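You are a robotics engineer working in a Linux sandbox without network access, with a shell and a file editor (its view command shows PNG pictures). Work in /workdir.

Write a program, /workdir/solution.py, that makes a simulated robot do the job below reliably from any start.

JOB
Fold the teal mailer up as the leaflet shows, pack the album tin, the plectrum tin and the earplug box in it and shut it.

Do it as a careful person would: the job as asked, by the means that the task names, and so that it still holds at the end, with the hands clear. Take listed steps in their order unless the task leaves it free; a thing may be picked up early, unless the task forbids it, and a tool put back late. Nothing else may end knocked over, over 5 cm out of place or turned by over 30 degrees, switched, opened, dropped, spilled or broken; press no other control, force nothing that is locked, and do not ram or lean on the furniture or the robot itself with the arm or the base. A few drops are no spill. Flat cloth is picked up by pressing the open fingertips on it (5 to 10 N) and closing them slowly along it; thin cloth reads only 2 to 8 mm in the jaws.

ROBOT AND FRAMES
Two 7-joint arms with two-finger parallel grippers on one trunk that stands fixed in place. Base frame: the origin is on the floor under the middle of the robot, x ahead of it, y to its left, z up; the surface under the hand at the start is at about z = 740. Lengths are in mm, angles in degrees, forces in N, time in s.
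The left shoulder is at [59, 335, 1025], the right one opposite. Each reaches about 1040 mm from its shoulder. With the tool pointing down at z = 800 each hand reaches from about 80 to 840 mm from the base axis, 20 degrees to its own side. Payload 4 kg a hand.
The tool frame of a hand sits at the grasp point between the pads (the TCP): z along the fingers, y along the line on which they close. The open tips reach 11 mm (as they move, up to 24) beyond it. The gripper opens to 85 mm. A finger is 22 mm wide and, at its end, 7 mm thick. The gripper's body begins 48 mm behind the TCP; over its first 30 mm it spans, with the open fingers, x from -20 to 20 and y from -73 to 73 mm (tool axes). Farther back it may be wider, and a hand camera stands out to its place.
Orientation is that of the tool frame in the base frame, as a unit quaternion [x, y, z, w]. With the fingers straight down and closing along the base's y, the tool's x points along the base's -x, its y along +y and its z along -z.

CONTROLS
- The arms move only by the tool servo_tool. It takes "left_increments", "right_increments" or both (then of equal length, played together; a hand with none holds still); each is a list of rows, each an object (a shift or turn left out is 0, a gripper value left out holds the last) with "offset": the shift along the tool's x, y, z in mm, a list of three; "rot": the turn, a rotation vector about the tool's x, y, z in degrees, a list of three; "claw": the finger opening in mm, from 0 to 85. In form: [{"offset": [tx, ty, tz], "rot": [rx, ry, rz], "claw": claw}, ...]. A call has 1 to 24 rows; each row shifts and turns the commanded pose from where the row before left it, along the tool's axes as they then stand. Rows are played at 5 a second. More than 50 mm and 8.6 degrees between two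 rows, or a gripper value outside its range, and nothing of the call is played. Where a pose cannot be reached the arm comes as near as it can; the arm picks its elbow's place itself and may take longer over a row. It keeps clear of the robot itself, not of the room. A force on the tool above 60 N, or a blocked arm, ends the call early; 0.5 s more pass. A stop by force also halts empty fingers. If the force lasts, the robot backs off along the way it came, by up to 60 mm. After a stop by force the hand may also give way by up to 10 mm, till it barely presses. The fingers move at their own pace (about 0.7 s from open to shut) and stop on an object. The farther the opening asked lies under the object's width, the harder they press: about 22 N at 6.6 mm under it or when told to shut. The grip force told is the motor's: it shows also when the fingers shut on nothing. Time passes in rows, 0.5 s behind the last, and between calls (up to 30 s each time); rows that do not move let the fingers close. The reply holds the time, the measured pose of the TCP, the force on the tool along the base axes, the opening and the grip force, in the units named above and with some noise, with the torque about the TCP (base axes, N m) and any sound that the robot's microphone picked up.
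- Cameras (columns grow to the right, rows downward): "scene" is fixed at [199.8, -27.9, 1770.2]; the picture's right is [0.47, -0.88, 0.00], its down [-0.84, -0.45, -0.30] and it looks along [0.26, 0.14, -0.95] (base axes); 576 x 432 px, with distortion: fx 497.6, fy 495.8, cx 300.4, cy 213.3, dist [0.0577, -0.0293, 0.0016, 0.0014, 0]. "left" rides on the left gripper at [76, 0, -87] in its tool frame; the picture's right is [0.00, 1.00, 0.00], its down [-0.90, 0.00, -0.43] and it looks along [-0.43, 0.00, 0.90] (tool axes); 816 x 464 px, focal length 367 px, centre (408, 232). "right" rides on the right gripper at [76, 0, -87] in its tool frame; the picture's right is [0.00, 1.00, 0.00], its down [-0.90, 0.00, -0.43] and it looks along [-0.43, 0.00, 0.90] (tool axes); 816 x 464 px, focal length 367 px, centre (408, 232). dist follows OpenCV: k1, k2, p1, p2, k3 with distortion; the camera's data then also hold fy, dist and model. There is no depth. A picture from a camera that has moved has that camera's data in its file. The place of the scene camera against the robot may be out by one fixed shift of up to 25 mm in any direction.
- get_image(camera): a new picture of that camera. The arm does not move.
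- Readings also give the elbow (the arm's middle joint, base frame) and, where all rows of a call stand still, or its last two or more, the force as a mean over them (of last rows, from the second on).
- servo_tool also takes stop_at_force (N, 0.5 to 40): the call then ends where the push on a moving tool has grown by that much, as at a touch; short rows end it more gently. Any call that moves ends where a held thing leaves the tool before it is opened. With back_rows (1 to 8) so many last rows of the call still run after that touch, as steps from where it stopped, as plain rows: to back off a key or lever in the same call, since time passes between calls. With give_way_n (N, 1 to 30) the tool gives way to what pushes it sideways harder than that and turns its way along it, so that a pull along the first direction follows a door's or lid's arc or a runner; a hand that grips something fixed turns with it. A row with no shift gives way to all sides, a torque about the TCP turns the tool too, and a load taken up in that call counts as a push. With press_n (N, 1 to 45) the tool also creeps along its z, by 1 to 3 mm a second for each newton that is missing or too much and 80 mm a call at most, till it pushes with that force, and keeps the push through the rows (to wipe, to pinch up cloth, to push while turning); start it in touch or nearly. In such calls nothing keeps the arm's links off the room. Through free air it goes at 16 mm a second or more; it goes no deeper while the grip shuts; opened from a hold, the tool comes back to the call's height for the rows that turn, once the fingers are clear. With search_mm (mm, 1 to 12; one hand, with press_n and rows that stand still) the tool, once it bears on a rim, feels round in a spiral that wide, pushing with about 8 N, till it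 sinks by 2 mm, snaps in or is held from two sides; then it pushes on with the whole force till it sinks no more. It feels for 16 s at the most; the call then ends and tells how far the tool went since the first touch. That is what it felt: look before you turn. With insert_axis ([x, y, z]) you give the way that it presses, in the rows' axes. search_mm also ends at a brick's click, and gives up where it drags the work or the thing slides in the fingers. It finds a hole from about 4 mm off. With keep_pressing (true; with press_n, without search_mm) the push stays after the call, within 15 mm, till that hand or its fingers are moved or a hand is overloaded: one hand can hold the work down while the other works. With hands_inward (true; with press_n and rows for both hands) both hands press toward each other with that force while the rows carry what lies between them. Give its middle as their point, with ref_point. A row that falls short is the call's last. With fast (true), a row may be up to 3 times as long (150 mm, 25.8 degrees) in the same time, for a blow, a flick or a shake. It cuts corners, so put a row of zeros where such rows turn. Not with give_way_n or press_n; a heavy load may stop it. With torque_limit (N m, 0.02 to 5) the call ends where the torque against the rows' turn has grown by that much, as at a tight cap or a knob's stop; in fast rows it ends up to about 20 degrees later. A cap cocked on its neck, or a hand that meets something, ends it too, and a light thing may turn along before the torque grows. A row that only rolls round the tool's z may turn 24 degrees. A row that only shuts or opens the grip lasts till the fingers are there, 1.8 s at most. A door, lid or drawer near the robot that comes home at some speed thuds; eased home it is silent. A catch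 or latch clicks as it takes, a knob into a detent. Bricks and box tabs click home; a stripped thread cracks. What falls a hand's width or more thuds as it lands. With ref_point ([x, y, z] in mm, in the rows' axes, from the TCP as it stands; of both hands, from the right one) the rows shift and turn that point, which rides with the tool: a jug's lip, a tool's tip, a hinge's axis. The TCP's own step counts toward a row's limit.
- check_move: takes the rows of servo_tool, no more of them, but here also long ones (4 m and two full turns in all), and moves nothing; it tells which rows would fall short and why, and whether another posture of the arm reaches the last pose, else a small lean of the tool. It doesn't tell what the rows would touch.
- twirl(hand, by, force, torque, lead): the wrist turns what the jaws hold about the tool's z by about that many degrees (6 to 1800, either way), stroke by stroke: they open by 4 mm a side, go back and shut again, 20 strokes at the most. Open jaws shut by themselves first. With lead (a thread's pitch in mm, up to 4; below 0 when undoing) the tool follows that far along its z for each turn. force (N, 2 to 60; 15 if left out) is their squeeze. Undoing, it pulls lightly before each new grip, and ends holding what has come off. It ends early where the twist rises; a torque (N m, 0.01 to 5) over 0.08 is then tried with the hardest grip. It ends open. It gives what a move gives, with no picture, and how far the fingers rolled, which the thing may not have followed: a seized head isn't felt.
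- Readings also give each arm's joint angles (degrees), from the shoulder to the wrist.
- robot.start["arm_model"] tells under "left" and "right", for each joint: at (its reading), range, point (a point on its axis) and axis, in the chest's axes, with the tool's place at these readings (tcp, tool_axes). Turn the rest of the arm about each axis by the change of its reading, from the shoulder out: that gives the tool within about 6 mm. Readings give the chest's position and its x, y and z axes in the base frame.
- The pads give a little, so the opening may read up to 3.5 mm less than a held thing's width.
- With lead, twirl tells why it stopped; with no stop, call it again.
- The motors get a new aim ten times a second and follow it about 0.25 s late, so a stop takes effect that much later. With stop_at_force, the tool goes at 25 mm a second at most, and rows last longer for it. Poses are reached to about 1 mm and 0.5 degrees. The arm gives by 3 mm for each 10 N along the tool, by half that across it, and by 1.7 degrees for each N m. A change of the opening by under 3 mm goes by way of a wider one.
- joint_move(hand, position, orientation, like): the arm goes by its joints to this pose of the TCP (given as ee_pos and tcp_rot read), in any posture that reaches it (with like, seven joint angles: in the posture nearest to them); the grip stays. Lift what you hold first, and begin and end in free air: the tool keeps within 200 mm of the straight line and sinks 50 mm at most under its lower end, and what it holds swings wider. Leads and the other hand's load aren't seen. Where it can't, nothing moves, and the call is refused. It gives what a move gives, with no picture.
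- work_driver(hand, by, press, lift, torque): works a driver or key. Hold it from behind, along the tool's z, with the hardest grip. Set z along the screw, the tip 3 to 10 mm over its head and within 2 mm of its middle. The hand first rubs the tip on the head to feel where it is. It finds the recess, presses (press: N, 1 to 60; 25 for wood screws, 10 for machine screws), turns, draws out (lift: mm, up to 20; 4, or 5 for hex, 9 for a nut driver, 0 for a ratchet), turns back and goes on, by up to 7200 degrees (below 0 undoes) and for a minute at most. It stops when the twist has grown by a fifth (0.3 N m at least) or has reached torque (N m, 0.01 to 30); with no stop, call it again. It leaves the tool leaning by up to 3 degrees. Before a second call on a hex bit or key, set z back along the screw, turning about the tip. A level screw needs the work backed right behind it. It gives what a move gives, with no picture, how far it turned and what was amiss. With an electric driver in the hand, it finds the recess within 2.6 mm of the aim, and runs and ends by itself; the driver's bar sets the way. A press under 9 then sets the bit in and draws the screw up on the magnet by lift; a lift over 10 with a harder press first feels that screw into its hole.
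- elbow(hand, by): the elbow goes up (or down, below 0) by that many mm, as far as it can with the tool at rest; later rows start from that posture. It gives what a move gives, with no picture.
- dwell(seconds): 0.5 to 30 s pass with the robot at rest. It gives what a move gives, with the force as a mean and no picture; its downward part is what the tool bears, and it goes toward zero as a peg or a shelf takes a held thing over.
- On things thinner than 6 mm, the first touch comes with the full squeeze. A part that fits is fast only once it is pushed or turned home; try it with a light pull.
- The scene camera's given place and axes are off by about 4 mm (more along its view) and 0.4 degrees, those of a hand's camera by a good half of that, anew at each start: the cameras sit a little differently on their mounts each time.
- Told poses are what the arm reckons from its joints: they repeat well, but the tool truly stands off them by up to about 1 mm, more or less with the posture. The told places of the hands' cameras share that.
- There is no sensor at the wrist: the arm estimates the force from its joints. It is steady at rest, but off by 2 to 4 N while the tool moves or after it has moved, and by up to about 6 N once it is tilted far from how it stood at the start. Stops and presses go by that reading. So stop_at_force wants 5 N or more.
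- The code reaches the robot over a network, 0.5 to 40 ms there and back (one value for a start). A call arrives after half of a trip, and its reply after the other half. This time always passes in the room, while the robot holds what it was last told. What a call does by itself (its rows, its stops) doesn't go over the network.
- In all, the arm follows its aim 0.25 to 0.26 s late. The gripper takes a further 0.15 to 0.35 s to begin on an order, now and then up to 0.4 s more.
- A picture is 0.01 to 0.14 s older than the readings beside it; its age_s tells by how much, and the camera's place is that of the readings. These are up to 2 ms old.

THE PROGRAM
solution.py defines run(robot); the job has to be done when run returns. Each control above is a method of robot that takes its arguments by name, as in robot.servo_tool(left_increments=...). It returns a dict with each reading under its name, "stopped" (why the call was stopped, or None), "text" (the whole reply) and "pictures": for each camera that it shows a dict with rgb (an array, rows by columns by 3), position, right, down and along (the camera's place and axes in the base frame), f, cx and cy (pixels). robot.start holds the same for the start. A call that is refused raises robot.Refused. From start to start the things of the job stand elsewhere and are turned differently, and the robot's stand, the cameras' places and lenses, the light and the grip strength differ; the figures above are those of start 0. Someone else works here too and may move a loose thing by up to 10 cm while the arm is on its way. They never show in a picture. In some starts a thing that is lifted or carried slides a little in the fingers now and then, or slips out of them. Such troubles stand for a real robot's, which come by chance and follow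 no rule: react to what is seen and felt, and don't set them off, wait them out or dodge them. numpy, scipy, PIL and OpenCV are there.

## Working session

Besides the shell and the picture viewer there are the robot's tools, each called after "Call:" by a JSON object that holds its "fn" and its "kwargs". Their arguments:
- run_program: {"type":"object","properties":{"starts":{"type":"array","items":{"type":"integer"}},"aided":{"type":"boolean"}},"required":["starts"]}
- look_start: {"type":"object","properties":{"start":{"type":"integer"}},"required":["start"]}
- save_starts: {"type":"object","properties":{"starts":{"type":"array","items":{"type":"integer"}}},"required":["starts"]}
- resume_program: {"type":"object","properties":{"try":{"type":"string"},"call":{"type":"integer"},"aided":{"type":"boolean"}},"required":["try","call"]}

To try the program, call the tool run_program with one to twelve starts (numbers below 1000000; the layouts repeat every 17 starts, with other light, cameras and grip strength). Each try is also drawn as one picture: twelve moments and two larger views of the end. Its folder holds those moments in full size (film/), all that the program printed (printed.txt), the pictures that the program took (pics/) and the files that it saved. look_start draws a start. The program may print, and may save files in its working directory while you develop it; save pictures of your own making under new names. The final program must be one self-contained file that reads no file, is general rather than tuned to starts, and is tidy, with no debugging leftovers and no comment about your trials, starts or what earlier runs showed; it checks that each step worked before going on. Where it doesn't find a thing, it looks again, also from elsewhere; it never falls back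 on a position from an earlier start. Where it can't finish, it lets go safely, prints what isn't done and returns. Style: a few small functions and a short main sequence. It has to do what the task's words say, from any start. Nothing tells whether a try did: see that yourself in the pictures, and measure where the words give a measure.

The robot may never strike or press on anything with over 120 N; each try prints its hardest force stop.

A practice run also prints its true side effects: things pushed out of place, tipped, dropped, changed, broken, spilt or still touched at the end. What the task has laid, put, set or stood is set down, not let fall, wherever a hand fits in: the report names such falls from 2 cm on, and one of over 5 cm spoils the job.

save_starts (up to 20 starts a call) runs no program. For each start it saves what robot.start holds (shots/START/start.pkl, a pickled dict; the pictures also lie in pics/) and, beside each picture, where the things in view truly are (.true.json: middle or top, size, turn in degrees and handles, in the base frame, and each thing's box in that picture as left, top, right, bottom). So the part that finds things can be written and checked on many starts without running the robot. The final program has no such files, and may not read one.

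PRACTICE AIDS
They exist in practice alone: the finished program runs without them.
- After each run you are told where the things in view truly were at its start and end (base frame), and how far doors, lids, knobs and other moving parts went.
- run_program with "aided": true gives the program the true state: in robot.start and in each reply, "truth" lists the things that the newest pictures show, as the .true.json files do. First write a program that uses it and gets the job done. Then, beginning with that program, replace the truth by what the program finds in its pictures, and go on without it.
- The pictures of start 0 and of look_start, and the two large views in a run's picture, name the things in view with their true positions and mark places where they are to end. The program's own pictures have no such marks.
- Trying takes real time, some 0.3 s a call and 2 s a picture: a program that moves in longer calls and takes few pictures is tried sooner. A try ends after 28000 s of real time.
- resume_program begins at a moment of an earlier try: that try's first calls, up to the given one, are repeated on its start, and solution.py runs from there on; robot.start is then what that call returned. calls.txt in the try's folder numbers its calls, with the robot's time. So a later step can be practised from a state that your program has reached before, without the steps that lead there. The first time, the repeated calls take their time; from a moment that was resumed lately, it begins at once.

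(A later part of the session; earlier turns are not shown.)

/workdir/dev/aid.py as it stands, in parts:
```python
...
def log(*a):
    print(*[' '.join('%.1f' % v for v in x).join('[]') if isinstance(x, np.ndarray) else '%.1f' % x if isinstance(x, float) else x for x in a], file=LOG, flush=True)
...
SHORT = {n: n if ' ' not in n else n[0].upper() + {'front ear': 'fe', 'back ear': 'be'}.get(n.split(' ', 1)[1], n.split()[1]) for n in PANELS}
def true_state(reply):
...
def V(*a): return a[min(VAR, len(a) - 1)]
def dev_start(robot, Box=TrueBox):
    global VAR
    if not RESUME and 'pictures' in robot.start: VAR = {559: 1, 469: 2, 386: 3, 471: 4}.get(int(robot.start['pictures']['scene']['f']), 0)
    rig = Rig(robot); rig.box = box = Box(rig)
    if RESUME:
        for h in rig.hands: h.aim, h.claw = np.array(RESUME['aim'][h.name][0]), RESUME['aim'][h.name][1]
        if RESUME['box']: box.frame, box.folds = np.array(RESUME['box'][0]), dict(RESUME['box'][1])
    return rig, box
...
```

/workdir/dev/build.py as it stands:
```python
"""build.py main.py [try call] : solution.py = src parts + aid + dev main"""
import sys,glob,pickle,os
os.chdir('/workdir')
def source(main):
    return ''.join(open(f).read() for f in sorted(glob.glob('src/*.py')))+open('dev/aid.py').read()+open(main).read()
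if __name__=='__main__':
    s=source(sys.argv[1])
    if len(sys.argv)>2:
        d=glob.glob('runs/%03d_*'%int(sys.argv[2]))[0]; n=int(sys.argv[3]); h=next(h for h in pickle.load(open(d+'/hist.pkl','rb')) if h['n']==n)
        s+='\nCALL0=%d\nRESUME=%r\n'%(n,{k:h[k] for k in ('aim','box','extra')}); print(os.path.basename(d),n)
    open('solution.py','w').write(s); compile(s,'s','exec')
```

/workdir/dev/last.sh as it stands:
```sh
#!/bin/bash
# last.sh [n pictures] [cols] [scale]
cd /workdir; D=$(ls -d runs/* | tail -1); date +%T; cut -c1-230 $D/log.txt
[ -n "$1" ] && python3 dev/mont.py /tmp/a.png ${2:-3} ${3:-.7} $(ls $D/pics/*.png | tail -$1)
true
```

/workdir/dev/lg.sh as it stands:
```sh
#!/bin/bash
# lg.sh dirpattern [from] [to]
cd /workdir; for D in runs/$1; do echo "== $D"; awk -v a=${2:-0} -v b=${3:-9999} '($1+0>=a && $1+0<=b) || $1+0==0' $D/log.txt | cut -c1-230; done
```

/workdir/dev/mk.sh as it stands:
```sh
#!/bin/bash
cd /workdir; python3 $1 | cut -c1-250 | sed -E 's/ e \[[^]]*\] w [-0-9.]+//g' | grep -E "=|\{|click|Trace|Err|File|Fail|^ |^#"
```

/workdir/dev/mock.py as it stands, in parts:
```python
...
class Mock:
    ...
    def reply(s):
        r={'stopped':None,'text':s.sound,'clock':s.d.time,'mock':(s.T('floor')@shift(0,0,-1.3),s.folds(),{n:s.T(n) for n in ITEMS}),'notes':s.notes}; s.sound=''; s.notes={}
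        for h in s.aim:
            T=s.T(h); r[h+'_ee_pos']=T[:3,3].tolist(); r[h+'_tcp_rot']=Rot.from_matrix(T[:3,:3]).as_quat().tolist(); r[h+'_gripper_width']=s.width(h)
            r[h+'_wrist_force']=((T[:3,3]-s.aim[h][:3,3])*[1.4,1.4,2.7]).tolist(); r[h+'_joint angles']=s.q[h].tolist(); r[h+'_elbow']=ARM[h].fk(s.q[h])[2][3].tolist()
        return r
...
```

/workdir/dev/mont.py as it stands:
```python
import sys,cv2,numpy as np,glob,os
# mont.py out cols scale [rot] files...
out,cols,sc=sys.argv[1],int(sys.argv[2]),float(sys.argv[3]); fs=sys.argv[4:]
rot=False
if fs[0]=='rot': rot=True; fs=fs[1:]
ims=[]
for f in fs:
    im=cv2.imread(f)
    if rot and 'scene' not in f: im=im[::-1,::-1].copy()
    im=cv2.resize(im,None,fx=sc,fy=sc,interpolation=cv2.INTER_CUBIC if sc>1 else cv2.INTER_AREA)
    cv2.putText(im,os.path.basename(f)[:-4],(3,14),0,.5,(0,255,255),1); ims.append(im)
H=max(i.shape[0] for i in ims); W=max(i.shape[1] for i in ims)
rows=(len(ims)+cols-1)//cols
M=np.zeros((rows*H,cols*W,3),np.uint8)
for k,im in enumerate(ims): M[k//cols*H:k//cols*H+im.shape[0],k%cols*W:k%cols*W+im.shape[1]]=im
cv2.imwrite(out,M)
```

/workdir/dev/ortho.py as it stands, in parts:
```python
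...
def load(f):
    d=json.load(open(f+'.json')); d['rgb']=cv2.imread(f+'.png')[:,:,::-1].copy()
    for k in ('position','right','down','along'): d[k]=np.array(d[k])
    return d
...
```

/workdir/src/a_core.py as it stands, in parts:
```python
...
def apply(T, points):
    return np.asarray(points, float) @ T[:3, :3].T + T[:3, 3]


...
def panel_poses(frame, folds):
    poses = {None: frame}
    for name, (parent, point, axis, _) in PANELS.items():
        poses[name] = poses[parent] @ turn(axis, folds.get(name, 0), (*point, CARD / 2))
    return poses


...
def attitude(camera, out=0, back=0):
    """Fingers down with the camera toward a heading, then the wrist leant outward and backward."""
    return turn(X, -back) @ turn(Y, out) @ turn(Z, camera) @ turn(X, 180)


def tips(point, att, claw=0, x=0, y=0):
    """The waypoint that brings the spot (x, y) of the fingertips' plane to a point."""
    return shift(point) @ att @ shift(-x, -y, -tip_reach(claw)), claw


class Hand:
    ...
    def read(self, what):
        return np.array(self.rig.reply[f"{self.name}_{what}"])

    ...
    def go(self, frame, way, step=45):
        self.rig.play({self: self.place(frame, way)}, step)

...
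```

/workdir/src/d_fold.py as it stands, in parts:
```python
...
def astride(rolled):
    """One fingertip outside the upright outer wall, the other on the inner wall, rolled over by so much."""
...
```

```bash
cd /workdir; dev/lg.sh 031_start1 32 150 | grep -v -E "lift_off|main|pick|put" | sed -E 's/ w [-0-9.]+//g'; for s in 18 35; do dev/lg.sh 031_start$s 32 120 | grep -E "==|raise_back|roll_side|back=" | sed -E 's/ e \[[^]]*\]//g'; done
```

```text
== runs/031_start1
32 74s pin_side L [-177.9 2.3 11.8] e [-0.4 0.3 15.4] F [-2.3 -2.4 32.8] Rwing=-2
34 78s raise_back R [84.1 -9.4 97.7] e [0.6 2.7 15.3] F [-1.1 6.2 38.0] Rwing=1 Lwall=-2 Rbe=-8 Lbe=-7 lid=-46
35 84s raise_back BOX [474.7 -0.0 -91.3 0.0] Lwall=-0 Rbe=-40 Lbe=-40 lid=-57
36 87s raise_back R [83.0 67.3 124.6] e [-0.1 -1.4 0.9] F [-0.8 -2.9 8.6] Rbe=-17 lid=-15 Lbe=-17 back=90
37 90s raise_back R [169.7 77.7 153.4] e [-1.1 -0.4 -0.9] F [0.3 -2.4 4.2]
42 97s raise_front R [-0.6 -144.1 99.8] e [-0.4 0.8 -0.4] F [0.0 -0.3 4.3] back=83 lid=-20
43 100s pin_floor L [-29.9 5.6 5.7] e [0.9 1.0 12.6] F [-4.1 -1.4 24.2] BOX [475.1 -1.0 -91.3 0.0]
44 102s pry R [-3.9 -139.1 0.3] e [-0.9 -5.3 0.3] F [-1.1 -10.0 7.7]
45 104s pry R [-0.7 -138.7 6.0] e [1.8 -4.5 -1.7] F [1.9 -6.3 4.8] BOX [478.3 -1.5 -90.5 0.0] front=8
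46 106s lift_panel R [-3.2 -94.2 49.1] e [0.3 -1.8 -0.1] F [0.6 -3.7 3.9] BOX [479.2 -1.8 -90.2 0.0] front=67
47 108s raise_front R [-3.8 -145.8 13.8] e [0.6 0.5 0.0] F [-0.5 -0.8 2.6] front=30
49 113s pin_side L [-179.7 1.8 11.7] e [0.8 1.3 14.4] F [-1.5 0.1 31.8]
50 116s raise_front R [-5.1 -23.0 32.4] e [-3.0 -2.2 11.2] F [1.8 -12.5 24.4] BOX [482.6 -1.3 -88.9 0.0] front=144 Lfe=-13 Rfe=-13
51 122s raise_front front=149 Lfe=-31 Rfe=-31
52 125s raise_front R [-7.1 -140.8 97.4] e [-0.1 0.9 -1.0] F [1.2 -0.0 2.5] Lfe=-12 front=87 Rfe=-12
57 133s pin_floor L [-29.5 0.3 5.6] e [0.8 0.4 12.5] F [-5.4 -2.2 25.3]
58 138s fold_ear R [50.3 -27.7 15.1] e [-0.5 0.8 -0.4] F [-0.6 -0.5 5.0] Rfe=148 front=83
60 145s fold_ear R [61.8 -66.2 46.3] e [-1.2 -2.8 1.2] F [1.7 -7.2 8.9] BOX [486.8 -2.0 -86.8 0.0] Rfe=86 front=93 back=80
62 148s fold_ear R [160.3 -95.1 45.0] e [-0.4 0.2 0.0] F [-1.4 -2.6 7.4] front=88
63 152s fold_ear R [51.5 22.2 15.2] e [-0.8 0.1 -0.3] F [-1.3 -1.6 7.0] BOX [486.8 -1.1 -86.6 0.0] Rbe=142 Rfe=88 back=84
64 157s fold_ear back=82
65 159s fold_ear R [66.7 65.6 46.7] e [2.5 6.8 1.8] F [-1.2 6.1 8.7] BOX [482.2 -2.5 -89.5 0.0] Rbe=81 back=93 Rfe=86 lid=-22
67 163s fold_ear R [161.7 88.9 45.5] e [-0.3 0.6 0.6] F [-1.7 -2.0 7.4] back=83
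70 169s pry R [247.8 -2.0 0.5] e [6.1 0.0 0.7] F [11.2 -0.3 5.9]
71 170s pry R [246.5 0.7 7.3] e [6.6 0.9 -0.3] F [11.6 -1.4 1.7] Rinner=5 Rtop=4
72 173s lift_panel R [99.1 -0.0 132.1] e [-1.1 0.4 -0.3] F [1.2 1.6 3.1] Rinner=8 back=81 Rtop=15 Rwall=78 Rbe=87
73 175s raise_side R [36.7 0.7 66.4] e [-1.1 0.9 0.4] F [-1.0 0.9 8.4] Rinner=38 Rtop=70 Rwall=90 Rbe=90 Rfe=90
75 180s raise_side R [232.9 -0.3 173.7] e [-1.2 0.4 0.2] F [-1.2 0.2 3.3] Rfe=86 Rbe=81 Rinner=18
77 183s roll_side R [201.8 -9.3 56.1] e [-1.4 0.8 -0.0] F [-1.8 -1.8 7.9] Rtop=37 Rwall=48
78 185s roll_side R [72.1 -10.0 66.4] e [-1.2 0.1 0.4] F [0.3 -1.5 7.2] Rtop=42 Rwall=90 Rfe=90 Rbe=90
79 189s roll_side R [80.5 -10.3 31.1] e [0.3 -0.0 -1.8] F [3.3 -0.9 0.6] Rinner=114 Rtop=66
80 191s roll_side R [80.4 -8.3 20.9] e [0.0 1.9 11.0] F [5.4 -3.8 21.0] front=86
87 202s pin_side R [69.7 0.3 84.8] e [-4.6 0.4 16.0] F [-2.8 -0.9 41.3] Rinner=78 Rtop=39 Rbe=89
88 206s fold_ear L [-50.4 -28.1 15.7] e [0.7 0.5 0.2] F [1.1 3.9 0.5] Lfe=150 Rbe=92
89 211s fold_ear Rbe=94
90 214s fold_ear L [-64.3 -65.5 45.8] e [0.7 -3.2 0.7] F [-2.6 -5.4 -1.5] BOX [485.1 -2.8 -91.4 0.0] Lfe=86 Rbe=96 Rfe=88 front=93 back=84
91 216s fold_ear Rinner=79
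92 217s fold_ear L [-161.2 -95.1 45.0] e [1.1 0.3 -0.1] F [3.0 0.8 -2.0] BOX [486.0 -2.8 -91.9 0.0] Rbe=98
93 222s fold_ear L [-52.6 24.4 15.8] e [0.8 0.9 0.3] F [2.2 -1.5 -2.0] BOX [485.0 -3.3 -91.4 0.0] Lbe=142
95 229s fold_ear L [-67.4 71.8 45.1] e [-4.0 7.6 0.2] F [-2.0 8.6 -1.7] BOX [477.9 -1.9 -87.2 0.0] Lbe=83
97 233s fold_ear L [-158.2 98.5 45.0] e [2.2 1.0 0.0] F [1.3 1.7 -2.3] back=85
100 239s pry L [-247.3 -1.1 0.6] e [-5.7 0.6 0.8] F [-14.0 2.1 4.2]
101 241s pry L [-246.4 1.6 6.8] e [-6.8 2.0 -0.7] F [-13.8 3.1 0.7] Linner=5 Ltop=4
102 244s lift_panel L [-98.9 0.4 132.7] e [0.8 1.0 0.3] F [-1.6 -0.0 1.8] Linner=10 Ltop=19 Lwall=75
103 246s raise_side L [-36.8 0.2 67.5] e [0.7 0.6 1.5] F [1.2 0.1 4.9] Linner=35 Ltop=72 Rfe=93 Lwall=90 Lbe=90 Lfe=90
104 248s raise_side Ltop=73
105 251s raise_side L [-232.9 -0.3 173.2] e [0.7 0.7 -0.3] F [1.1 1.9 -0.8] Linner=16 Ltop=39
107 255s roll_side L [-202.2 -9.8 56.2] e [0.9 0.6 0.2] F [0.3 1.7 -0.3] Rbe=100 front=91 Lwall=48
108 257s roll_side L [-72.7 -9.5 66.4] e [0.4 0.6 0.4] F [-0.9 -0.7 -0.5] Ltop=43 Lwall=90
109 260s roll_side L [-80.0 -8.9 34.9] e [-0.4 1.2 2.0] F [-1.7 -0.7 3.3] Ltop=70 Linner=110 Rfe=94
110 262s roll_side L [-80.2 -6.9 19.5] e [-0.4 3.1 9.6] F [-5.0 0.9 18.6] Linner=97 Ltop=83 heard: click, click
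== runs/031_start18
34 78s raise_back R [85.2 -10.9 95.9] w 3.7 F [6.2 6.5 41.2] BOX [473.7 1.4 -91.8 1.0] Rwing=0 Lwall=-4 Rbe=-10 Lbe=-10 Rwall=2 lid=-49
35 85s raise_back BOX [473.7 1.3 -91.8 0.0] Rbe=-65 Lwall=-0 lid=-66 Lbe=-65
36 87s raise_back R [83.6 68.1 125.0] w 2.8 F [1.5 -1.1 3.6] Rbe=-31 lid=-15 Lbe=-31 back=90
37 90s raise_back R [169.2 78.5 153.5] w 50.4 F [0.7 0.6 2.1]
42 98s raise_front R [0.2 -145.6 100.0] w 54.5 F [1.3 1.1 0.8] back=87 lid=-22
45 105s pry R [-0.1 -138.5 6.0] w 54.5 F [2.2 -6.7 0.6] BOX [476.9 0.2 -91.0 0.0] front=8 back=85
63 152s fold_ear R [56.0 17.5 15.8] w 0.0 F [1.5 0.8 0.3] BOX [483.4 4.0 -85.7 0.0] Rbe=132 back=81
65 160s fold_ear R [75.7 61.7 45.1] w 0.0 F [7.5 8.2 -0.3] BOX [478.5 2.0 -89.0 0.0] Rbe=75 back=93 front=86 Rfe=68
67 163s fold_ear R [171.3 74.3 44.7] w 0.0 F [0.7 -0.0 0.4] BOX [480.2 3.0 -87.8 0.0] back=81
72 173s lift_panel R [99.5 -0.2 132.5] w 54.1 F [1.6 1.1 1.4] Rinner=8 front=79 back=78 Rtop=17 Rwall=77 Rfe=86
77 185s roll_side R [203.5 -9.9 56.7] w 50.4 F [0.2 1.2 0.7] Rtop=26 Rwall=48
78 188s roll_side R [73.8 -9.4 66.0] w 50.4 F [2.4 1.0 1.2] Rtop=31 Rwall=87 Rinner=37 Rfe=89 Rbe=89
79 193s roll_side R [80.2 -10.0 32.0] w 9.2 F [2.9 0.6 -2.5] Rinner=120 Rtop=60 Rwall=90
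80 194s roll_side R [80.3 -8.2 24.3] w 9.2 F [8.4 -2.9 26.5] BOX [480.8 2.1 -87.9 0.0]
90 217s fold_ear L [-65.4 -66.0 46.2] w 0.0 F [-0.6 -2.9 -0.9] BOX [483.2 1.6 -89.5 0.0] Lfe=83 Rbe=89 front=93 back=81
93 225s fold_ear L [-60.5 24.5 16.3] w 0.0 F [0.4 1.6 -1.3] BOX [481.8 -6.0 -89.9 0.0] Lbe=134 Rbe=108 Rfe=96 Rwall=55 back=84
97 236s fold_ear L [-172.4 88.0 45.0] w 0.0 F [4.3 4.5 -1.3] Rinner=85 back=86
107 257s roll_side L [-202.2 -9.5 55.9] w 49.7 F [1.6 2.2 -1.0] Rinner=87
108 259s roll_side L [-72.8 -9.1 66.0] w 49.9 F [1.8 4.3 -0.6] Ltop=55 Rtop=30 Rwall=56
109 263s roll_side L [-80.4 -8.4 31.5] w 9.2 F [-0.5 3.4 -4.3] BOX [479.3 -6.1 -87.9 1.0] Linner=110 Ltop=70
110 264s roll_side L [-80.0 -8.0 25.9] w 9.2 F [-5.9 -3.9 29.9] BOX [479.3 -5.8 -87.9 0.0] Linner=100 Ltop=81 heard: click, click
== runs/031_start35
34 77s raise_back R [83.5 -22.8 93.8] w 6.7 F [1.1 3.6 32.0] BOX [473.6 -0.0 -91.7 0.0] Rbe=-7 Lbe=-7 lid=-28
35 84s raise_back Rbe=-38 Lbe=-38 lid=-46
36 86s raise_back R [82.4 76.0 122.3] w 2.8 F [-0.3 0.9 2.6] Rbe=-16 lid=-20 Lbe=-16 back=88
37 88s raise_back R [169.9 89.3 151.2] w 50.4 F [-4.1 3.3 0.1]
42 96s raise_front R [0.2 -144.7 99.5] w 54.3 F [-0.1 1.5 -0.5] back=82
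46 105s lift_panel R [-3.4 -95.7 49.8] w 54.9 F [0.9 -6.3 0.6] BOX [477.9 -1.4 -90.5 0.0] front=65 back=81
63 152s fold_ear R [51.6 23.0 15.6] w 0.0 F [-1.0 -0.4 1.9] BOX [481.6 -1.2 -88.3 0.0] Rbe=142 back=84
65 159s fold_ear R [66.3 65.8 46.1] w 0.0 F [-0.2 13.5 3.5] BOX [477.9 -2.7 -91.1 0.0] Rbe=81 back=93
67 162s fold_ear R [161.2 88.5 44.8] w 0.0 F [-2.8 3.2 0.5] back=83
72 172s lift_panel R [99.0 -0.5 132.5] w 54.9 F [1.7 -1.3 -0.6] Rinner=10 back=81 Rtop=20 Rwall=75 Rbe=86
77 182s roll_side R [202.2 -8.9 55.5] w 50.7 F [-2.9 3.1 0.3] Rtop=36 Rwall=48
78 186s roll_side R [75.2 -9.6 68.0] w 65.5 F [-0.9 2.5 0.3] Rtop=41 Rinner=21 Rwall=84 Rfe=89 Rbe=88
79 189s roll_side R [80.3 -9.4 30.3] w 9.2 F [1.4 -0.5 -5.9] Rinner=116 Rwall=90 Rtop=64 Rbe=90
80 190s roll_side R [80.3 -7.1 16.9] w 9.2 F [6.0 -0.6 12.4]
90 214s fold_ear L [-65.3 -66.2 45.3] w 0.0 F [-1.2 -10.3 0.2] BOX [481.4 -4.2 -93.2 0.0] Rinner=82 Lfe=84 Rbe=95 Rfe=88 front=93 back=84
95 230s fold_ear L [-69.7 71.2 45.1] w 0.0 F [-2.3 6.2 1.3] BOX [474.0 -4.0 -89.2 0.0] Lbe=81 back=85 Lfe=84
107 254s roll_side L [-202.4 -11.4 55.8] w 50.4 F [0.9 -1.8 0.6] Lwall=47
108 256s roll_side L [-72.6 -10.7 66.0] w 50.7 F [-0.6 -1.5 1.2] Ltop=57 Lwall=89 Rfe=101
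109 259s roll_side L [-76.5 -10.4 33.5] w 18.8 F [4.5 -1.4 -1.9] BOX [475.5 -3.6 -89.7 1.0] Ltop=86 Linner=81 Rbe=103
110 261s roll_side L [-76.3 -11.0 31.4] w 18.8 F [-4.6 -10.8 42.2] BOX [476.0 -3.3 -90.0 0.0]
```

```bash
cd /workdir && cat > dev/tab.py <<'EOF'
import sys,pickle,glob
sys.path.insert(0,'/workdir/dev'); MOCK=1
exec(open('/workdir/src/a_core.py').read()); exec(open('/workdir/dev/aid.py').read())
for d in glob.glob('runs/'+sys.argv[1]):
    print(d)
    for h in pickle.load(open(d+'/hist.pkl','rb')):
        F,f,_,_=true_state(h['reply'])
        for s,g in (('right',1),('left',-1)):
            if all(s+k in f for k in (' wall',' top',' inner')) and f[s+' top']+f[s+' inner']>150 and h['n'] in map(int,sys.argv[2:]):
                p=apply(panel_poses(np.eye(4),f)[s+' inner'],(g*233.5,0,1.3)); print(h['n'],s,f[s+' wall'],f[s+' top'],f[s+' inner'],'tab',p[[0,2]].round(1),{SHORT[k]:v for k,v in f.items() if k in ('back','front',s+' back ear',s+' front ear')},h['reply'][s+'_gripper_width'],h['reply'][s+'_grip_force'])
EOF
python3 dev/tab.py '031*' 79 80 81 109 110 111 112 113; python3 dev/tab.py '028*' $(seq 90 120); cat runs/028*/log.txt | cut -c1-200
```

```text
runs/031_start35
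79 right 90.2 63.8 115.9 tab [76.7  3. ] {'Rfe': 89.8, 'Rbe': 89.9, 'front': 87.1, 'back': 80.4} 9.2 6.8
80 right 90.3 63.6 116.1 tab [76.7  3. ] {'Rfe': 89.9, 'Rbe': 89.9, 'front': 86.8, 'back': 80.9} 9.2 7.6
81 right 89.5 60.7 108.0 tab [63.1  5. ] {'Rfe': 89.4, 'Rbe': 89.4, 'front': 86.8, 'back': 80.9} 30.0 0.1
109 left 89.1 85.7 80.9 tab [-59.7   2.9] {'Lfe': 89.4, 'Lbe': 89.4} 18.8 25.8
110 left 89.2 85.1 81.7 tab [-59.9   2.8] {'Lfe': 89.4, 'Lbe': 89.4} 18.8 26.0
111 left 88.7 79.3 79.5 tab [-50.5   6.9] {'Lfe': 89.4, 'Lbe': 89.3} 30.8 0.2
runs/031_start18
79 right 90.3 59.6 120.0 tab [76.8  3.5] {'Rfe': 89.9, 'Rbe': 89.9, 'front': 79.4, 'back': 79.3} 9.2 14.3
80 right 90.4 58.8 120.7 tab [76.8  3.5] {'Rfe': 90.0, 'Rbe': 90.0, 'front': 79.5, 'back': 79.4} 9.2 16.8
81 right 89.7 54.7 112.5 tab [61.7  5.9] {'Rfe': 89.4, 'Rbe': 89.4, 'front': 79.6, 'back': 79.5} 30.4 0.1
109 left 90.0 69.8 110.3 tab [-77.    2.4] {'Lfe': 89.5, 'Lbe': 89.5} 9.2 18.6
110 left 90.3 80.8 99.5 tab [-76.9   1.1] {'Lfe': 90.0, 'Lbe': 90.0} 9.2 20.4
111 left 89.7 80.9 98.4 tab [-75.6   1.1] {'Lfe': 89.5, 'Lbe': 89.5} 30.4 0.0
112 left 89.7 80.9 98.4 tab [-75.6   1.1] {'back': 86.7} 84.9 0.1
113 left 89.7 80.9 98.4 tab [-75.6   1.1] {'Lfe': 89.5, 'Lbe': 89.5, 'front': 89.4} 84.9 0.1
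runs/031_start1
79 right 90.1 66.5 113.5 tab [77.   2.7] {'Rfe': 89.6, 'Rbe': 89.6, 'front': 86.2, 'back': 80.7} 9.1 27.4
80 right 90.3 67.7 112.2 tab [76.8  2.6] {'Rfe': 89.9, 'Rbe': 89.9, 'front': 85.6, 'back': 81.1} 9.1 17.8
81 right 89.4 62.0 105.2 tab [61.2  5.3] {'Rfe': 89.4, 'Rbe': 89.3, 'front': 85.6, 'back': 81.2} 30.4 0.9
109 left 90.0 70.0 110.1 tab [-76.9   2.4] {'Lfe': 89.5, 'Lbe': 89.5} 9.1 13.9
110 left 90.0 83.1 97.2 tab [-76.8   0.8] {'Lfe': 89.5, 'Lbe': 89.5} 9.4 17.3
111 left 89.6 83.0 96.4 tab [-75.7   0.9] {'Lfe': 89.5, 'Lbe': 89.5} 30.4 0.1
112 left 89.6 83.0 96.4 tab [-75.7   0.9] {'Lfe': 89.5} 85.0 0.1
113 left 89.6 83.0 96.4 tab [-75.7   0.9] {'Lfe': 89.5, 'Lbe': 89.5, 'front': 90.8} 85.0 0.0
runs/028_start1
96 right 89.2 97.6 57.7 tab [46.3  6.2] {'Rfe': 89.4, 'Rbe': 89.4, 'front': 85.9, 'back': 85.9} 31.1 2.1
97 right 89.2 96.8 65.7 tab [54.7  2.9] {'Rfe': 89.4, 'Rbe': 89.4, 'front': 85.9, 'back': 85.9} 23.4 8.9
98 right 89.4 77.8 92.3 tab [64.1  2.7] {'Rfe': 89.4, 'Rbe': 89.4, 'front': 85.9, 'back': 85.9} 16.8 12.4
99 right 89.8 69.4 109.0 tab [74.8  2.5] {'Rfe': 89.5, 'Rbe': 89.5, 'front': 85.9, 'back': 85.9} 11.2 0.3
100 right 89.9 69.4 109.0 tab [74.8  2.5] {'Rfe': 89.5, 'Rbe': 89.5, 'front': 85.9, 'back': 85.9} 11.5 1.5
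101 right 89.9 69.3 109.4 tab [75.2  2.5] {'Rfe': 89.5, 'Rbe': 89.5, 'front': 85.9, 'back': 85.9} 24.1 0.0
102 right 89.9 69.3 109.4 tab [75.2  2.5] {'Rfe': 89.5, 'Rbe': 89.5, 'front': 85.9, 'back': 85.9} 10.5 2.8
103 right 89.9 69.4 109.1 tab [75.   2.5] {'Rfe': 89.5, 'Rbe': 89.5, 'front': 85.9, 'back': 85.9} 10.8 4.5
104 right 90.0 70.5 109.5 tab [76.8  2.3] {'Rfe': 89.5, 'Rbe': 89.5, 'front': 85.9, 'back': 85.9} 9.1 10.7
105 right 90.0 80.0 100.3 tab [76.9  1.2] {'Rfe': 89.5, 'Rbe': 89.5, 'front': 85.9, 'back': 85.9} 9.1 12.4
106 right 90.0 80.1 100.3 tab [77.   1.2] {'Rfe': 89.5, 'Rbe': 89.5, 'front': 85.9, 'back': 85.9} 9.1 39.1
107 right 90.0 80.1 100.3 tab [77.   1.2] {'Rfe': 89.5, 'Rbe': 89.5, 'front': 85.9, 'back': 85.9} 9.1 39.4
108 right 90.3 80.5 99.9 tab [77.   1.1] {'Rfe': 89.8, 'Rbe': 89.8, 'front': 85.9, 'back': 85.9} 9.1 39.4
109 right 90.0 81.0 99.4 tab [77.   1.1] {'Rfe': 89.5, 'Rbe': 89.5, 'front': 85.9, 'back': 85.9} 9.1 40.2
110 right 89.6 81.0 98.4 tab [75.7  1.1] {'Rfe': 89.5, 'Rbe': 89.5, 'front': 85.9, 'back': 85.9} 39.9 0.1
111 right 89.6 81.0 98.4 tab [75.7  1.1] {'Rfe': 89.5, 'Rbe': 89.5, 'front': 85.9, 'back': 85.9} 39.9 0.1
112 right 89.6 81.0 98.4 tab [75.7  1.1] {'front': 85.9, 'back': 85.9, 'Rfe': 89.5, 'Rbe': 89.5} 39.9 0.0
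113 right 89.6 81.0 98.4 tab [75.7  1.1] {'front': 85.9, 'back': 85.9, 'Rfe': 89.5, 'Rbe': 89.5} 39.9 0.0
91 196s main R [72.4 -9.9 65.8] e [-0.3 0.2 -0.6] w 47.6 F [-1.0 -1.8 6.0] BOX [464.9 -50.9 -86.9 0.0] Rtop=37 Rwall=90 Rfe=90 Rinner=27 Rbe=90 front=85 back=86 Lfe=-11 Lbe=-35
92 198s main R [72.4 -10.1 58.4] e [-0.0 -0.1 2.1] w 36.4 F [-1.7 0.5 7.6] Rtop=63 Rinner=38 stopped in row 3 (right hand): the held thing left the tool; the commanded pose is now the measured one
93 199s main L [-28.0 1.3 6.5] e [2.3 3.3 13.2] w 0.0 F [-0.7 -1.3 25.8] R [72.4 -9.8 57.2] e [-0.0 0.1 0.9] w 36.8 F [-2.1 1.3 9.7] Rtop=66
    89.8 66.4 38.7 [7.2 56.4] 2.2
94 200s main R [73.2 -9.3 48.1] e [0.2 0.5 0.7] w 29.0 F [-2.0 0.4 8.8] Rtop=95 Rinner=42
    89.6 95.3 41.8 [27.2 18.9] 1.1
95 201s main R [69.8 -10.2 32.5] e [2.3 -0.2 0.0] w 31.5 F [2.1 -0.0 8.1] Rtop=97 Rinner=51 Rfe=91
    89.9 97.2 51.0 [38.3 9.9] 3.0
96 203s main R [69.9 -9.8 23.7] e [1.2 0.2 -0.3] w 31.1 F [1.9 -2.7 3.0] Rinner=58 Rfe=89
    89.2 97.6 57.7 [46.2 6.0] 2.1
97 204s main R [73.6 -10.6 25.6] e [1.5 -0.5 -2.3] w 23.4 F [1.3 -2.2 -1.3] Rinner=66
    89.2 96.8 65.7 [54.7 2.7] 8.9
98 206s main R [76.7 -11.0 29.7] e [1.0 -0.6 -1.3] w 16.8 F [2.0 -2.2 2.3] Rinner=92 Rtop=78
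    89.4 77.8 92.3 [64.1 2.5] 12.4
99 207s main R [79.9 -10.4 31.3] e [1.3 0.1 -0.7] w 11.2 F [1.1 -0.6 2.3] BOX [465.0 -50.0 -86.8 0.0] Rinner=109 Rtop=69 stopped in row 1 (right hand): the held thing left the tool; the commanded pose
100 208s main L [-27.6 1.2 6.3] e [2.4 3.2 13.2] w 0.0 F [-2.5 -0.5 27.7] R [79.4 -10.8 31.2] e [0.5 -0.3 -0.8] w 11.5 F [3.6 0.1 2.2]
    89.9 69.4 109.0 [74.8 2.3] 1.5
101 209s main R [79.6 -11.1 32.3] e [-0.4 -0.6 -0.1] w 24.1 F [2.1 1.1 3.5]
    89.9 69.3 109.4 [75.2 2.3] 0.0
102 210s main R [80.0 -10.7 26.8] e [0.1 -0.1 0.8] w 10.5 F [0.6 0.2 5.7]
    89.9 69.3 109.4 [75.2 2.3] 2.8
103 211s main R [80.0 -10.4 21.5] e [0.1 0.1 1.5] w 10.8 F [1.7 0.2 6.8]
    89.9 69.4 109.1 [74.9 2.3] 4.5
104 212s main R [80.6 -10.4 21.2] e [-0.7 0.1 1.2] w 9.1 F [1.5 0.3 6.8]
    90.0 70.5 109.5 [76.8 2.1] 10.7
105 213s main R [80.6 -10.2 18.3] e [-0.7 0.2 6.3] w 9.1 F [1.9 -0.6 16.8] Rinner=100 Rtop=80 heard: click, click
    90.0 80.0 100.3 [76.9 1.0] 12.4
106 214s main R [80.7 -9.9 17.4] e [-0.4 0.5 5.4] w 9.1 F [1.0 -0.6 15.9]
    90.0 80.1 100.3 [77.0 1.0] 39.4
108 216s main R [80.6 -9.7 15.9] e [-0.6 0.6 18.9] w 9.1 F [5.6 -7.6 45.0]
    90.3 80.5 99.9 [77.0 0.9] 39.4
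109 217s main R [80.7 -9.6 15.9] e [-0.4 0.7 3.9] w 9.1 F [1.8 -0.7 13.8]
    90.0 81.0 99.4 [77.0 0.9] 40.2
110 219s main R [80.7 -9.9 18.0] e [-0.4 0.4 4.2] w 39.9 F [2.0 -0.4 2.3] Rinner=98
    89.6 81.0 98.4 [75.7 0.9] 0.1
112 223s main R [81.5 -10.9 133.8] e [0.3 -0.4 0.0] w 39.9 F [-0.3 -0.7 2.2]
```

```bash
cd /workdir
cat >> dev/aid.py <<'EOF'
def probe(rig, hand, tag=''):
    f = true_state(rig.reply)[1]; s = hand.name
    if all(f'{s} {k}' in f for k in ('wall', 'top', 'inner')):
        log('    ', tag, *[float(f[f'{s} {k}']) for k in ('wall', 'top', 'inner')], 'tab', apply(panel_poses(np.eye(4), f)[s + ' inner'], (hand.sign * 233.5, 0, 1.3))[[0, 2]], 'grip', rig.reply.get(s + '_grip_force'), f.get('front'), f.get('back'))
EOF
cat > dev/m2.py <<'EOF'
def main(robot):
    rig, box = dev_start(robot); R, L = rig.right, rig.left
    hand, frame = L, box.frame
    def over_wall(claw, z, lean=0):
        return tips((85 - max(claw, 9.5) / 2, -10, z), attitude(270, lean), claw)
    hand.go(frame, [astride(a) for a in (70, 85, 100, 115, 130)] + [over_wall(34, 33, 20), over_wall(34, 22), over_wall(34, 11)], 8); probe(rig, hand)
    for c, z in ((27, 11), (21, 12), (15, 14), (9, 15), (4, 15)):
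        hand.go(frame, [over_wall(c, z)] * 2); probe(rig, hand)
    hand.go(frame, [over_wall(13, 15)] * 2 + [over_wall(13, 33)] + [over_wall(5, 33)] * 3); probe(rig, hand)
    hand.go(frame, [over_wall(5, 12)], 6); probe(rig, hand)
EOF
sed -i "s#d=glob.glob('runs/%03d_\*'%int(sys.argv\[2\]))\[0\]#d=(glob.glob('runs/'+sys.argv[2]) or glob.glob('runs/%03d_*'%int(sys.argv[2])))[0]#" dev/build.py; python3 dev/build.py dev/m2.py 031_start35 108
```

```text
031_start35 108
```

Call:
{"fn": "resume_program", "kwargs": {"try": "031_start35", "call": 108, "aided": true}}

```text
start 35: the program ran to its end; ended at 270 s after 9 calls; force stops 0; side effects: order box right inner is still touched; order box left side is still touched; order box left inner is still touched; picture: runs/032_start35/film.png
truly, at the start (base frame, mm): teal mailer middle [429.0, -82.0, 741.0], turned -85.0 degrees; album tin middle [444.0, 276.0, 748.0], turned -146.0 degrees; teal mailer inside top [433.0, -81.0, 743.0], turned -85.0 degrees; plectrum tin middle [640.0, 144.0, 748.0], turned -165.0 degrees; earplug box middle [663.0, -289.0, 748.0], turned 156.0 degrees; teal mailer left inner wall middle [413.0, 114.0, 741.0], turned to 0.0 degrees (shut 90.0, open 0.0); teal mailer left wall top middle [416.0, 76.0, 741.0], turned to 0.0 degrees (shut 90.0, open 0.0); teal mailer left back ear middle [508.0, 29.0, 741.0], turned to 0.0 degrees (shut 90.0, open 0.0); teal mailer right outer wall middle [440.0, -200.0, 741.0], turned to -0.0 degrees (shut 90.0, open 0.0); teal mailer left outer wall middle [419.0, 37.0, 741.0], turned to -0.0 degrees (shut 90.0, open 0.0); teal mailer right wall top middle [443.0, -239.0, 741.0], turned to 0.0 degrees (shut 90.0, open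 0.0); teal mailer right front ear middle [351.0, -193.0, 741.0], turned to -0.0 degrees (shut 90.0, open 0.0); teal mailer right back ear middle [526.0, -178.0, 741.0], turned to 0.0 degrees (shut 90.0, open 0.0); teal mailer left lid wing middle [597.0, 31.0, 741.0], turned to 0.0 degrees (shut 90.0, open 0.0); teal mailer front wall middle [341.0, -89.0, 741.0], turned to 0.0 degrees (shut 90.0, open 0.0); teal mailer back wall middle [519.0, -74.0, 741.0], turned to -0.0 degrees (shut 90.0, open 0.0)
truly, at the end (base frame, mm): teal mailer middle [475.0, -3.0, 741.0], turned -90.0 degrees; album tin middle [570.0, 390.0, 748.0], turned -180.0 degrees; teal mailer inside top [479.0, -3.0, 743.0], turned -90.0 degrees; plectrum tin middle [681.0, 340.0, 748.0], turned 180.0 degrees; earplug box middle [663.0, -289.0, 748.0], turned 156.0 degrees; teal mailer left inner wall middle [475.0, 74.0, 778.0], turned to 95.6 degrees (shut 90.0, open 0.0); teal mailer left outer wall middle [475.0, 80.0, 777.0], turned to 90.3 degrees (shut 90.0, open 0.0); teal mailer right inner wall middle [476.0, -100.0, 808.0], turned to 81.9 degrees (shut 90.0, open 0.0); teal mailer left front ear middle [445.0, 77.0, 776.0], turned to 89.8 degrees (shut 90.0, open 0.0); teal mailer left wall top middle [475.0, 76.0, 813.0], turned to 84.7 degrees (shut 90.0, open 0.0); teal mailer left back ear middle [507.0, 77.0, 777.0], turned to 89.8 degrees (shut 90.0, open 0.0); teal mailer right back ear middle [508.0, -79.0, 777.0], turned to 99.0 degrees (shut 90.0, open 0.0); teal mailer right outer wall middle [476.0, -110.0, 768.0], turned to 48.1 degrees (shut 90.0, open 0.0); teal mailer right lid wing middle [556.0, -101.0, 860.0], turned to -0.9 degrees (shut 90.0, open 0.0); teal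 mailer front wall middle [421.0, -3.0, 777.0], turned to 90.1 degrees (shut 90.0, open 0.0); teal mailer back wall middle [532.0, -2.0, 777.0], turned to 86.3 degrees (shut 90.0, open 0.0)
truly, parts that move: teal mailer left inner wall turns from 90 (shut) to 0 (open) degrees: 0 at the start, 0 to 100 on the way, 95.6 at the end; teal mailer left wall top turns from 90 (shut) to 0 (open) degrees: 0 at the start, -1 to 98.9 on the way, 84.7 at the end; teal mailer left back ear turns from 90 (shut) to 0 (open) degrees: 0 at the start, -37.7 to 142.2 on the way, 89.8 at the end; teal mailer right outer wall turns from 90 (shut) to 0 (open) degrees: -0 at the start, -0 to 90.3 on the way, 48.1 at the end; teal mailer left outer wall turns from 90 (shut) to 0 (open) degrees: -0 at the start, -1.3 to 90.3 on the way, 90.3 at the end; teal mailer right wall top turns from 90 (shut) to 0 (open) degrees: 0 at the start, -0.1 to 68.3 on the way, 38.3 at the end; teal mailer right front ear turns from 90 (shut) to 0 (open) degrees: -0 at the start, -35.8 to 151 on the way, 97.4 at the end; teal mailer right back ear turns from 90 (shut) to 0 (open) degrees: 0 at the start, -37.7 to 142.1 on the way, 99 at the end
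```

```bash
cd /workdir && dev/last.sh
```

```text
17:06:48
109 259s main L [-68.6 -8.7 13.6] e [-0.5 1.8 2.6] w 34.7 F [-3.8 -2.3 6.3] BOX [475.3 -3.7 -89.7 0.0] Linner=57 Lwall=90 Lfe=90 Rinner=82 Ltop=99 Lbe=90 Rtop=38 Rfe=102 Rbe=103 Rwall=49 front=90
      90.3 98.9 57.4 tab [-47.4 4.8] grip 2.3 90.3 None
110 260s main L [-70.6 -9.1 12.2] e [0.8 1.3 1.1] w 29.1 F [-0.0 -0.1 3.2] Linner=64 Ltop=97
      90.3 96.7 64.3 tab [-52.9 3.0] grip 5.6 90.3 None
111 262s main L [-73.5 -9.5 13.3] e [0.8 1.1 1.1] w 24.1 F [-0.2 0.4 1.2] Linner=80 Ltop=86
      89.5 86.1 79.8 tab [-58.8 2.9] grip 7.7 90.2 None
112 263s main L [-76.6 -9.5 14.0] e [0.6 1.1 -0.1] w 17.6 F [0.6 1.2 -0.4] Linner=98 Ltop=74
      89.4 74.5 97.6 tab [-66.7 2.7] grip 6.8 None None
113 265s main L [-80.5 -9.9 14.6] e [-0.6 0.0 -0.4] w 9.5 F [-0.2 -0.3 -0.7] Linner=100 Ltop=80 Rbe=100 Rfe=99 heard: click, click stopped in row 2 (left hand): the held thing left the tool; the commanded pose is now the measured 
114 266s main L [-80.2 -10.3 14.4] e [-0.8 0.4 -0.6] w 9.5 F [-1.8 -1.9 -0.4] R [74.4 -1.0 81.6] e [0.2 -1.5 12.6] w 64.7 F [5.6 -0.2 34.7] BOX [475.4 -2.9 -89.7 0.0] Rfe=86 Rbe=89 Rwall=47
      89.7 80.2 100.0 tab [-76.8 1.2] grip 1.4 None None
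115 267s main L [-80.4 -10.3 14.4] e [-0.8 0.4 -0.5] w 9.2 F [-2.3 -1.0 0.0] Rfe=88 Rbe=91
      89.8 80.3 100.0 tab [-76.9 1.2] grip 14.6 None None
116 269s main L [-80.6 -9.8 33.5] e [-1.1 0.7 0.6] w 9.5 F [-1.8 -1.3 0.2] Ltop=82 Rfe=96 Rbe=98
      90.0 81.7 98.6 tab [-76.9 1.0] grip 11.8 None None
117 270s main L [-80.5 -8.4 22.1] e [-0.9 2.0 10.2] w 9.2 F [-4.4 -2.8 18.3] Linner=96 Ltop=85 Rfe=97
      90.3 84.7 95.6 tab [-76.8 0.6] grip 12.5 None None
```

```bash
cd /workdir && dev/lg.sh 031_start18 50 78 | sed -E 's/ w [-0-9.]+//g'; python3 - <<'EOF'
import sys,pickle,glob
sys.path.insert(0,'/workdir/dev'); MOCK=1
exec(open('/workdir/src/a_core.py').read()); exec(open('/workdir/dev/aid.py').read())
for s in (1,18,35):
    H=pickle.load(open(f'/workdir/runs/031_start{s}/hist.pkl','rb'))
    print(s,[(h['n'],true_state(h['reply'])[1].get('back')) for h in H if 36<=h['n']<=79 and 'back' in true_state(h['reply'])[1]])
    print(s,[(h['n'],true_state(h['reply'])[1].get('front')) for h in H if 52<=h['n']<=79 and 'front' in true_state(h['reply'])[1]])
EOF
```

```text
== runs/031_start18
50 117s raise_front R [-2.2 -21.8 32.7] e [-1.7 -5.2 11.3] F [4.9 -11.5 22.2] front=145 Lfe=-14 Rfe=-14
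51 123s raise_front front=152 Lfe=-41 Rfe=-41
52 125s raise_front R [-3.1 -138.3 98.4] e [0.3 -0.6 -0.1] F [2.2 2.2 0.3] Lfe=-17 front=89 Rfe=-17
53 128s lift_off L [-186.2 1.2 72.3] e [0.1 0.8 1.2] F [1.8 4.9 -0.1]
54 130s main L [-246.4 -18.3 221.2] e [-0.3 0.9 0.9] F [2.5 2.2 0.4] R [242.7 -28.5 215.6] e [0.1 0.4 0.0] F [1.3 1.0 1.0] BOX [477.8 0.7 -90.6 0.0]
57 133s pin_floor L [-29.5 1.1 4.8] e [0.5 0.7 11.7] F [-4.9 -1.5 24.4]
58 138s fold_ear R [51.4 -29.4 15.8] e [0.5 -1.0 0.3] F [0.4 1.4 2.3] Rfe=148 front=83
60 145s fold_ear R [62.9 -66.7 46.1] e [-0.5 -4.5 1.0] F [1.5 -5.2 2.0] BOX [480.8 0.1 -88.8 0.0] Rfe=85 front=93
62 148s fold_ear R [161.2 -94.5 44.9] e [-0.0 -0.3 -0.1] F [0.0 0.4 1.3] front=89
63 152s fold_ear R [56.0 17.5 15.8] e [-0.4 -0.3 0.3] F [1.5 0.8 0.3] BOX [483.4 4.0 -85.7 0.0] Rbe=132 back=81
65 160s fold_ear R [75.7 61.7 45.1] e [6.8 6.8 0.2] F [7.5 8.2 -0.3] BOX [478.5 2.0 -89.0 0.0] Rbe=75 back=93 front=86 Rfe=68
67 163s fold_ear R [171.3 74.3 44.7] e [0.2 -0.2 -0.3] F [0.7 -0.0 0.4] BOX [480.2 3.0 -87.8 0.0] back=81
68 165s main R [240.4 -34.6 208.4] e [-0.4 -0.8 0.1] F [0.5 0.3 0.9] lid=-25
70 169s pry R [247.8 -2.4 0.5] e [6.2 -0.3 0.7] F [11.8 0.0 1.4]
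71 170s pry R [246.7 0.2 7.7] e [7.2 -0.0 0.2] F [12.4 0.1 1.4] Rinner=5 Rtop=4
72 173s lift_panel R [99.5 -0.2 132.5] e [0.0 0.1 0.1] F [1.6 1.1 1.4] Rinner=8 front=79 back=78 Rtop=17 Rwall=77 Rfe=86
73 175s raise_side R [37.3 -0.9 66.9] e [0.2 -0.2 0.8] F [2.3 1.4 4.5] Rinner=60 Rtop=50 Rwall=90 Rfe=90 Rbe=90
75 180s raise_side R [232.8 -0.1 173.4] e [-0.5 0.8 -0.1] F [0.7 0.5 0.0] Rfe=85 Rbe=76 Rinner=31
77 185s roll_side R [203.5 -9.9 56.7] e [0.2 0.4 0.7] F [0.2 1.2 0.7] Rtop=26 Rwall=48
78 188s roll_side R [73.8 -9.4 66.0] e [0.8 0.6 -0.0] F [2.4 1.0 1.2] Rtop=31 Rwall=87 Rinner=37 Rfe=89 Rbe=89
1 [(36, 90.2), (42, 83.0), (43, 82.7), (44, 82.6), (45, 81.7), (46, 81.6), (47, 81.6), (48, 81.3), (49, 81.3), (50, 80.7), (51, 80.7), (52, 80.7), (53, 80.7), (57, 80.6), (58, 80.6), (59, 80.6), (60, 79.7), (61, 79.7), (62, 79.7), (63, 83.8), (64, 81.8), (65, 92.6), (66, 92.6), (67, 83.3), (68, 83.3), (69, 83.3), (70, 83.3), (71, 83.1), (72, 81.0), (73, 81.1), (74, 81.5), (75, 81.5), (76, 81.5), (77, 81.5), (78, 79.9), (79, 80.7)]
1 [(52, 87.4), (53, 87.4), (57, 87.4), (58, 82.6), (59, 82.4), (60, 92.6), (61, 92.6), (62, 87.7), (63, 87.6), (64, 87.3), (65, 87.0), (66, 87.0), (67, 87.0), (68, 87.0), (69, 87.0), (70, 87.0), (71, 87.0), (72, 86.6), (73, 86.6), (74, 86.6), (75, 86.6), (76, 86.6), (77, 86.6), (78, 86.2), (79, 86.2)]
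18 [(36, 89.8), (42, 86.8), (43, 86.7), (44, 86.3), (45, 85.2), (46, 85.1), (47, 85.1), (48, 85.0), (49, 85.0), (50, 84.9), (51, 84.9), (52, 84.9), (53, 84.8), (57, 84.8), (58, 84.8), (59, 84.8), (60, 83.8), (61, 83.8), (62, 83.8), (63, 81.1), (64, 80.8), (65, 92.7), (66, 92.7), (67, 80.9), (68, 80.9), (69, 80.9), (70, 80.9), (71, 80.9), (72, 78.4), (73, 78.5), (74, 78.6), (75, 78.7), (76, 78.7), (77, 78.7), (78, 78.4), (79, 79.3)]
18 [(52, 88.6), (53, 88.5), (57, 88.5), (58, 83.0), (59, 82.7), (60, 92.6), (61, 92.6), (62, 88.9), (63, 87.8), (64, 87.8), (65, 86.5), (66, 86.5), (67, 86.5), (68, 86.5), (69, 86.5), (70, 86.5), (71, 86.5), (72, 78.6), (73, 78.7), (74, 78.8), (75, 78.8), (76, 78.8), (77, 78.8), (78, 78.8), (79, 79.4)]
35 [(36, 88.5), (42, 82.5), (43, 82.1), (44, 81.7), (45, 81.0), (46, 80.9), (47, 80.9), (48, 80.8), (49, 80.8), (50, 80.7), (51, 80.7), (52, 80.7), (53, 80.6), (57, 80.4), (58, 80.4), (59, 80.4), (60, 79.5), (61, 79.5), (62, 79.5), (63, 84.0), (64, 83.5), (65, 92.6), (66, 92.6), (67, 83.1), (68, 83.1), (69, 83.1), (70, 83.1), (71, 82.9), (72, 80.9), (73, 80.9), (74, 81.3), (75, 81.3), (76, 81.3), (77, 81.3), (78, 79.7), (79, 80.4)]
35 [(52, 87.7), (53, 87.6), (57, 87.6), (58, 83.0), (59, 81.3), (60, 92.6), (61, 92.6), (62, 88.0), (63, 87.9), (64, 87.7), (65, 87.5), (66, 87.5), (67, 87.5), (68, 87.5), (69, 87.5), (70, 87.5), (71, 87.5), (72, 87.3), (73, 87.3), (74, 87.3), (75, 87.3), (76, 87.3), (77, 87.3), (78, 87.1), (79, 87.1)]
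```

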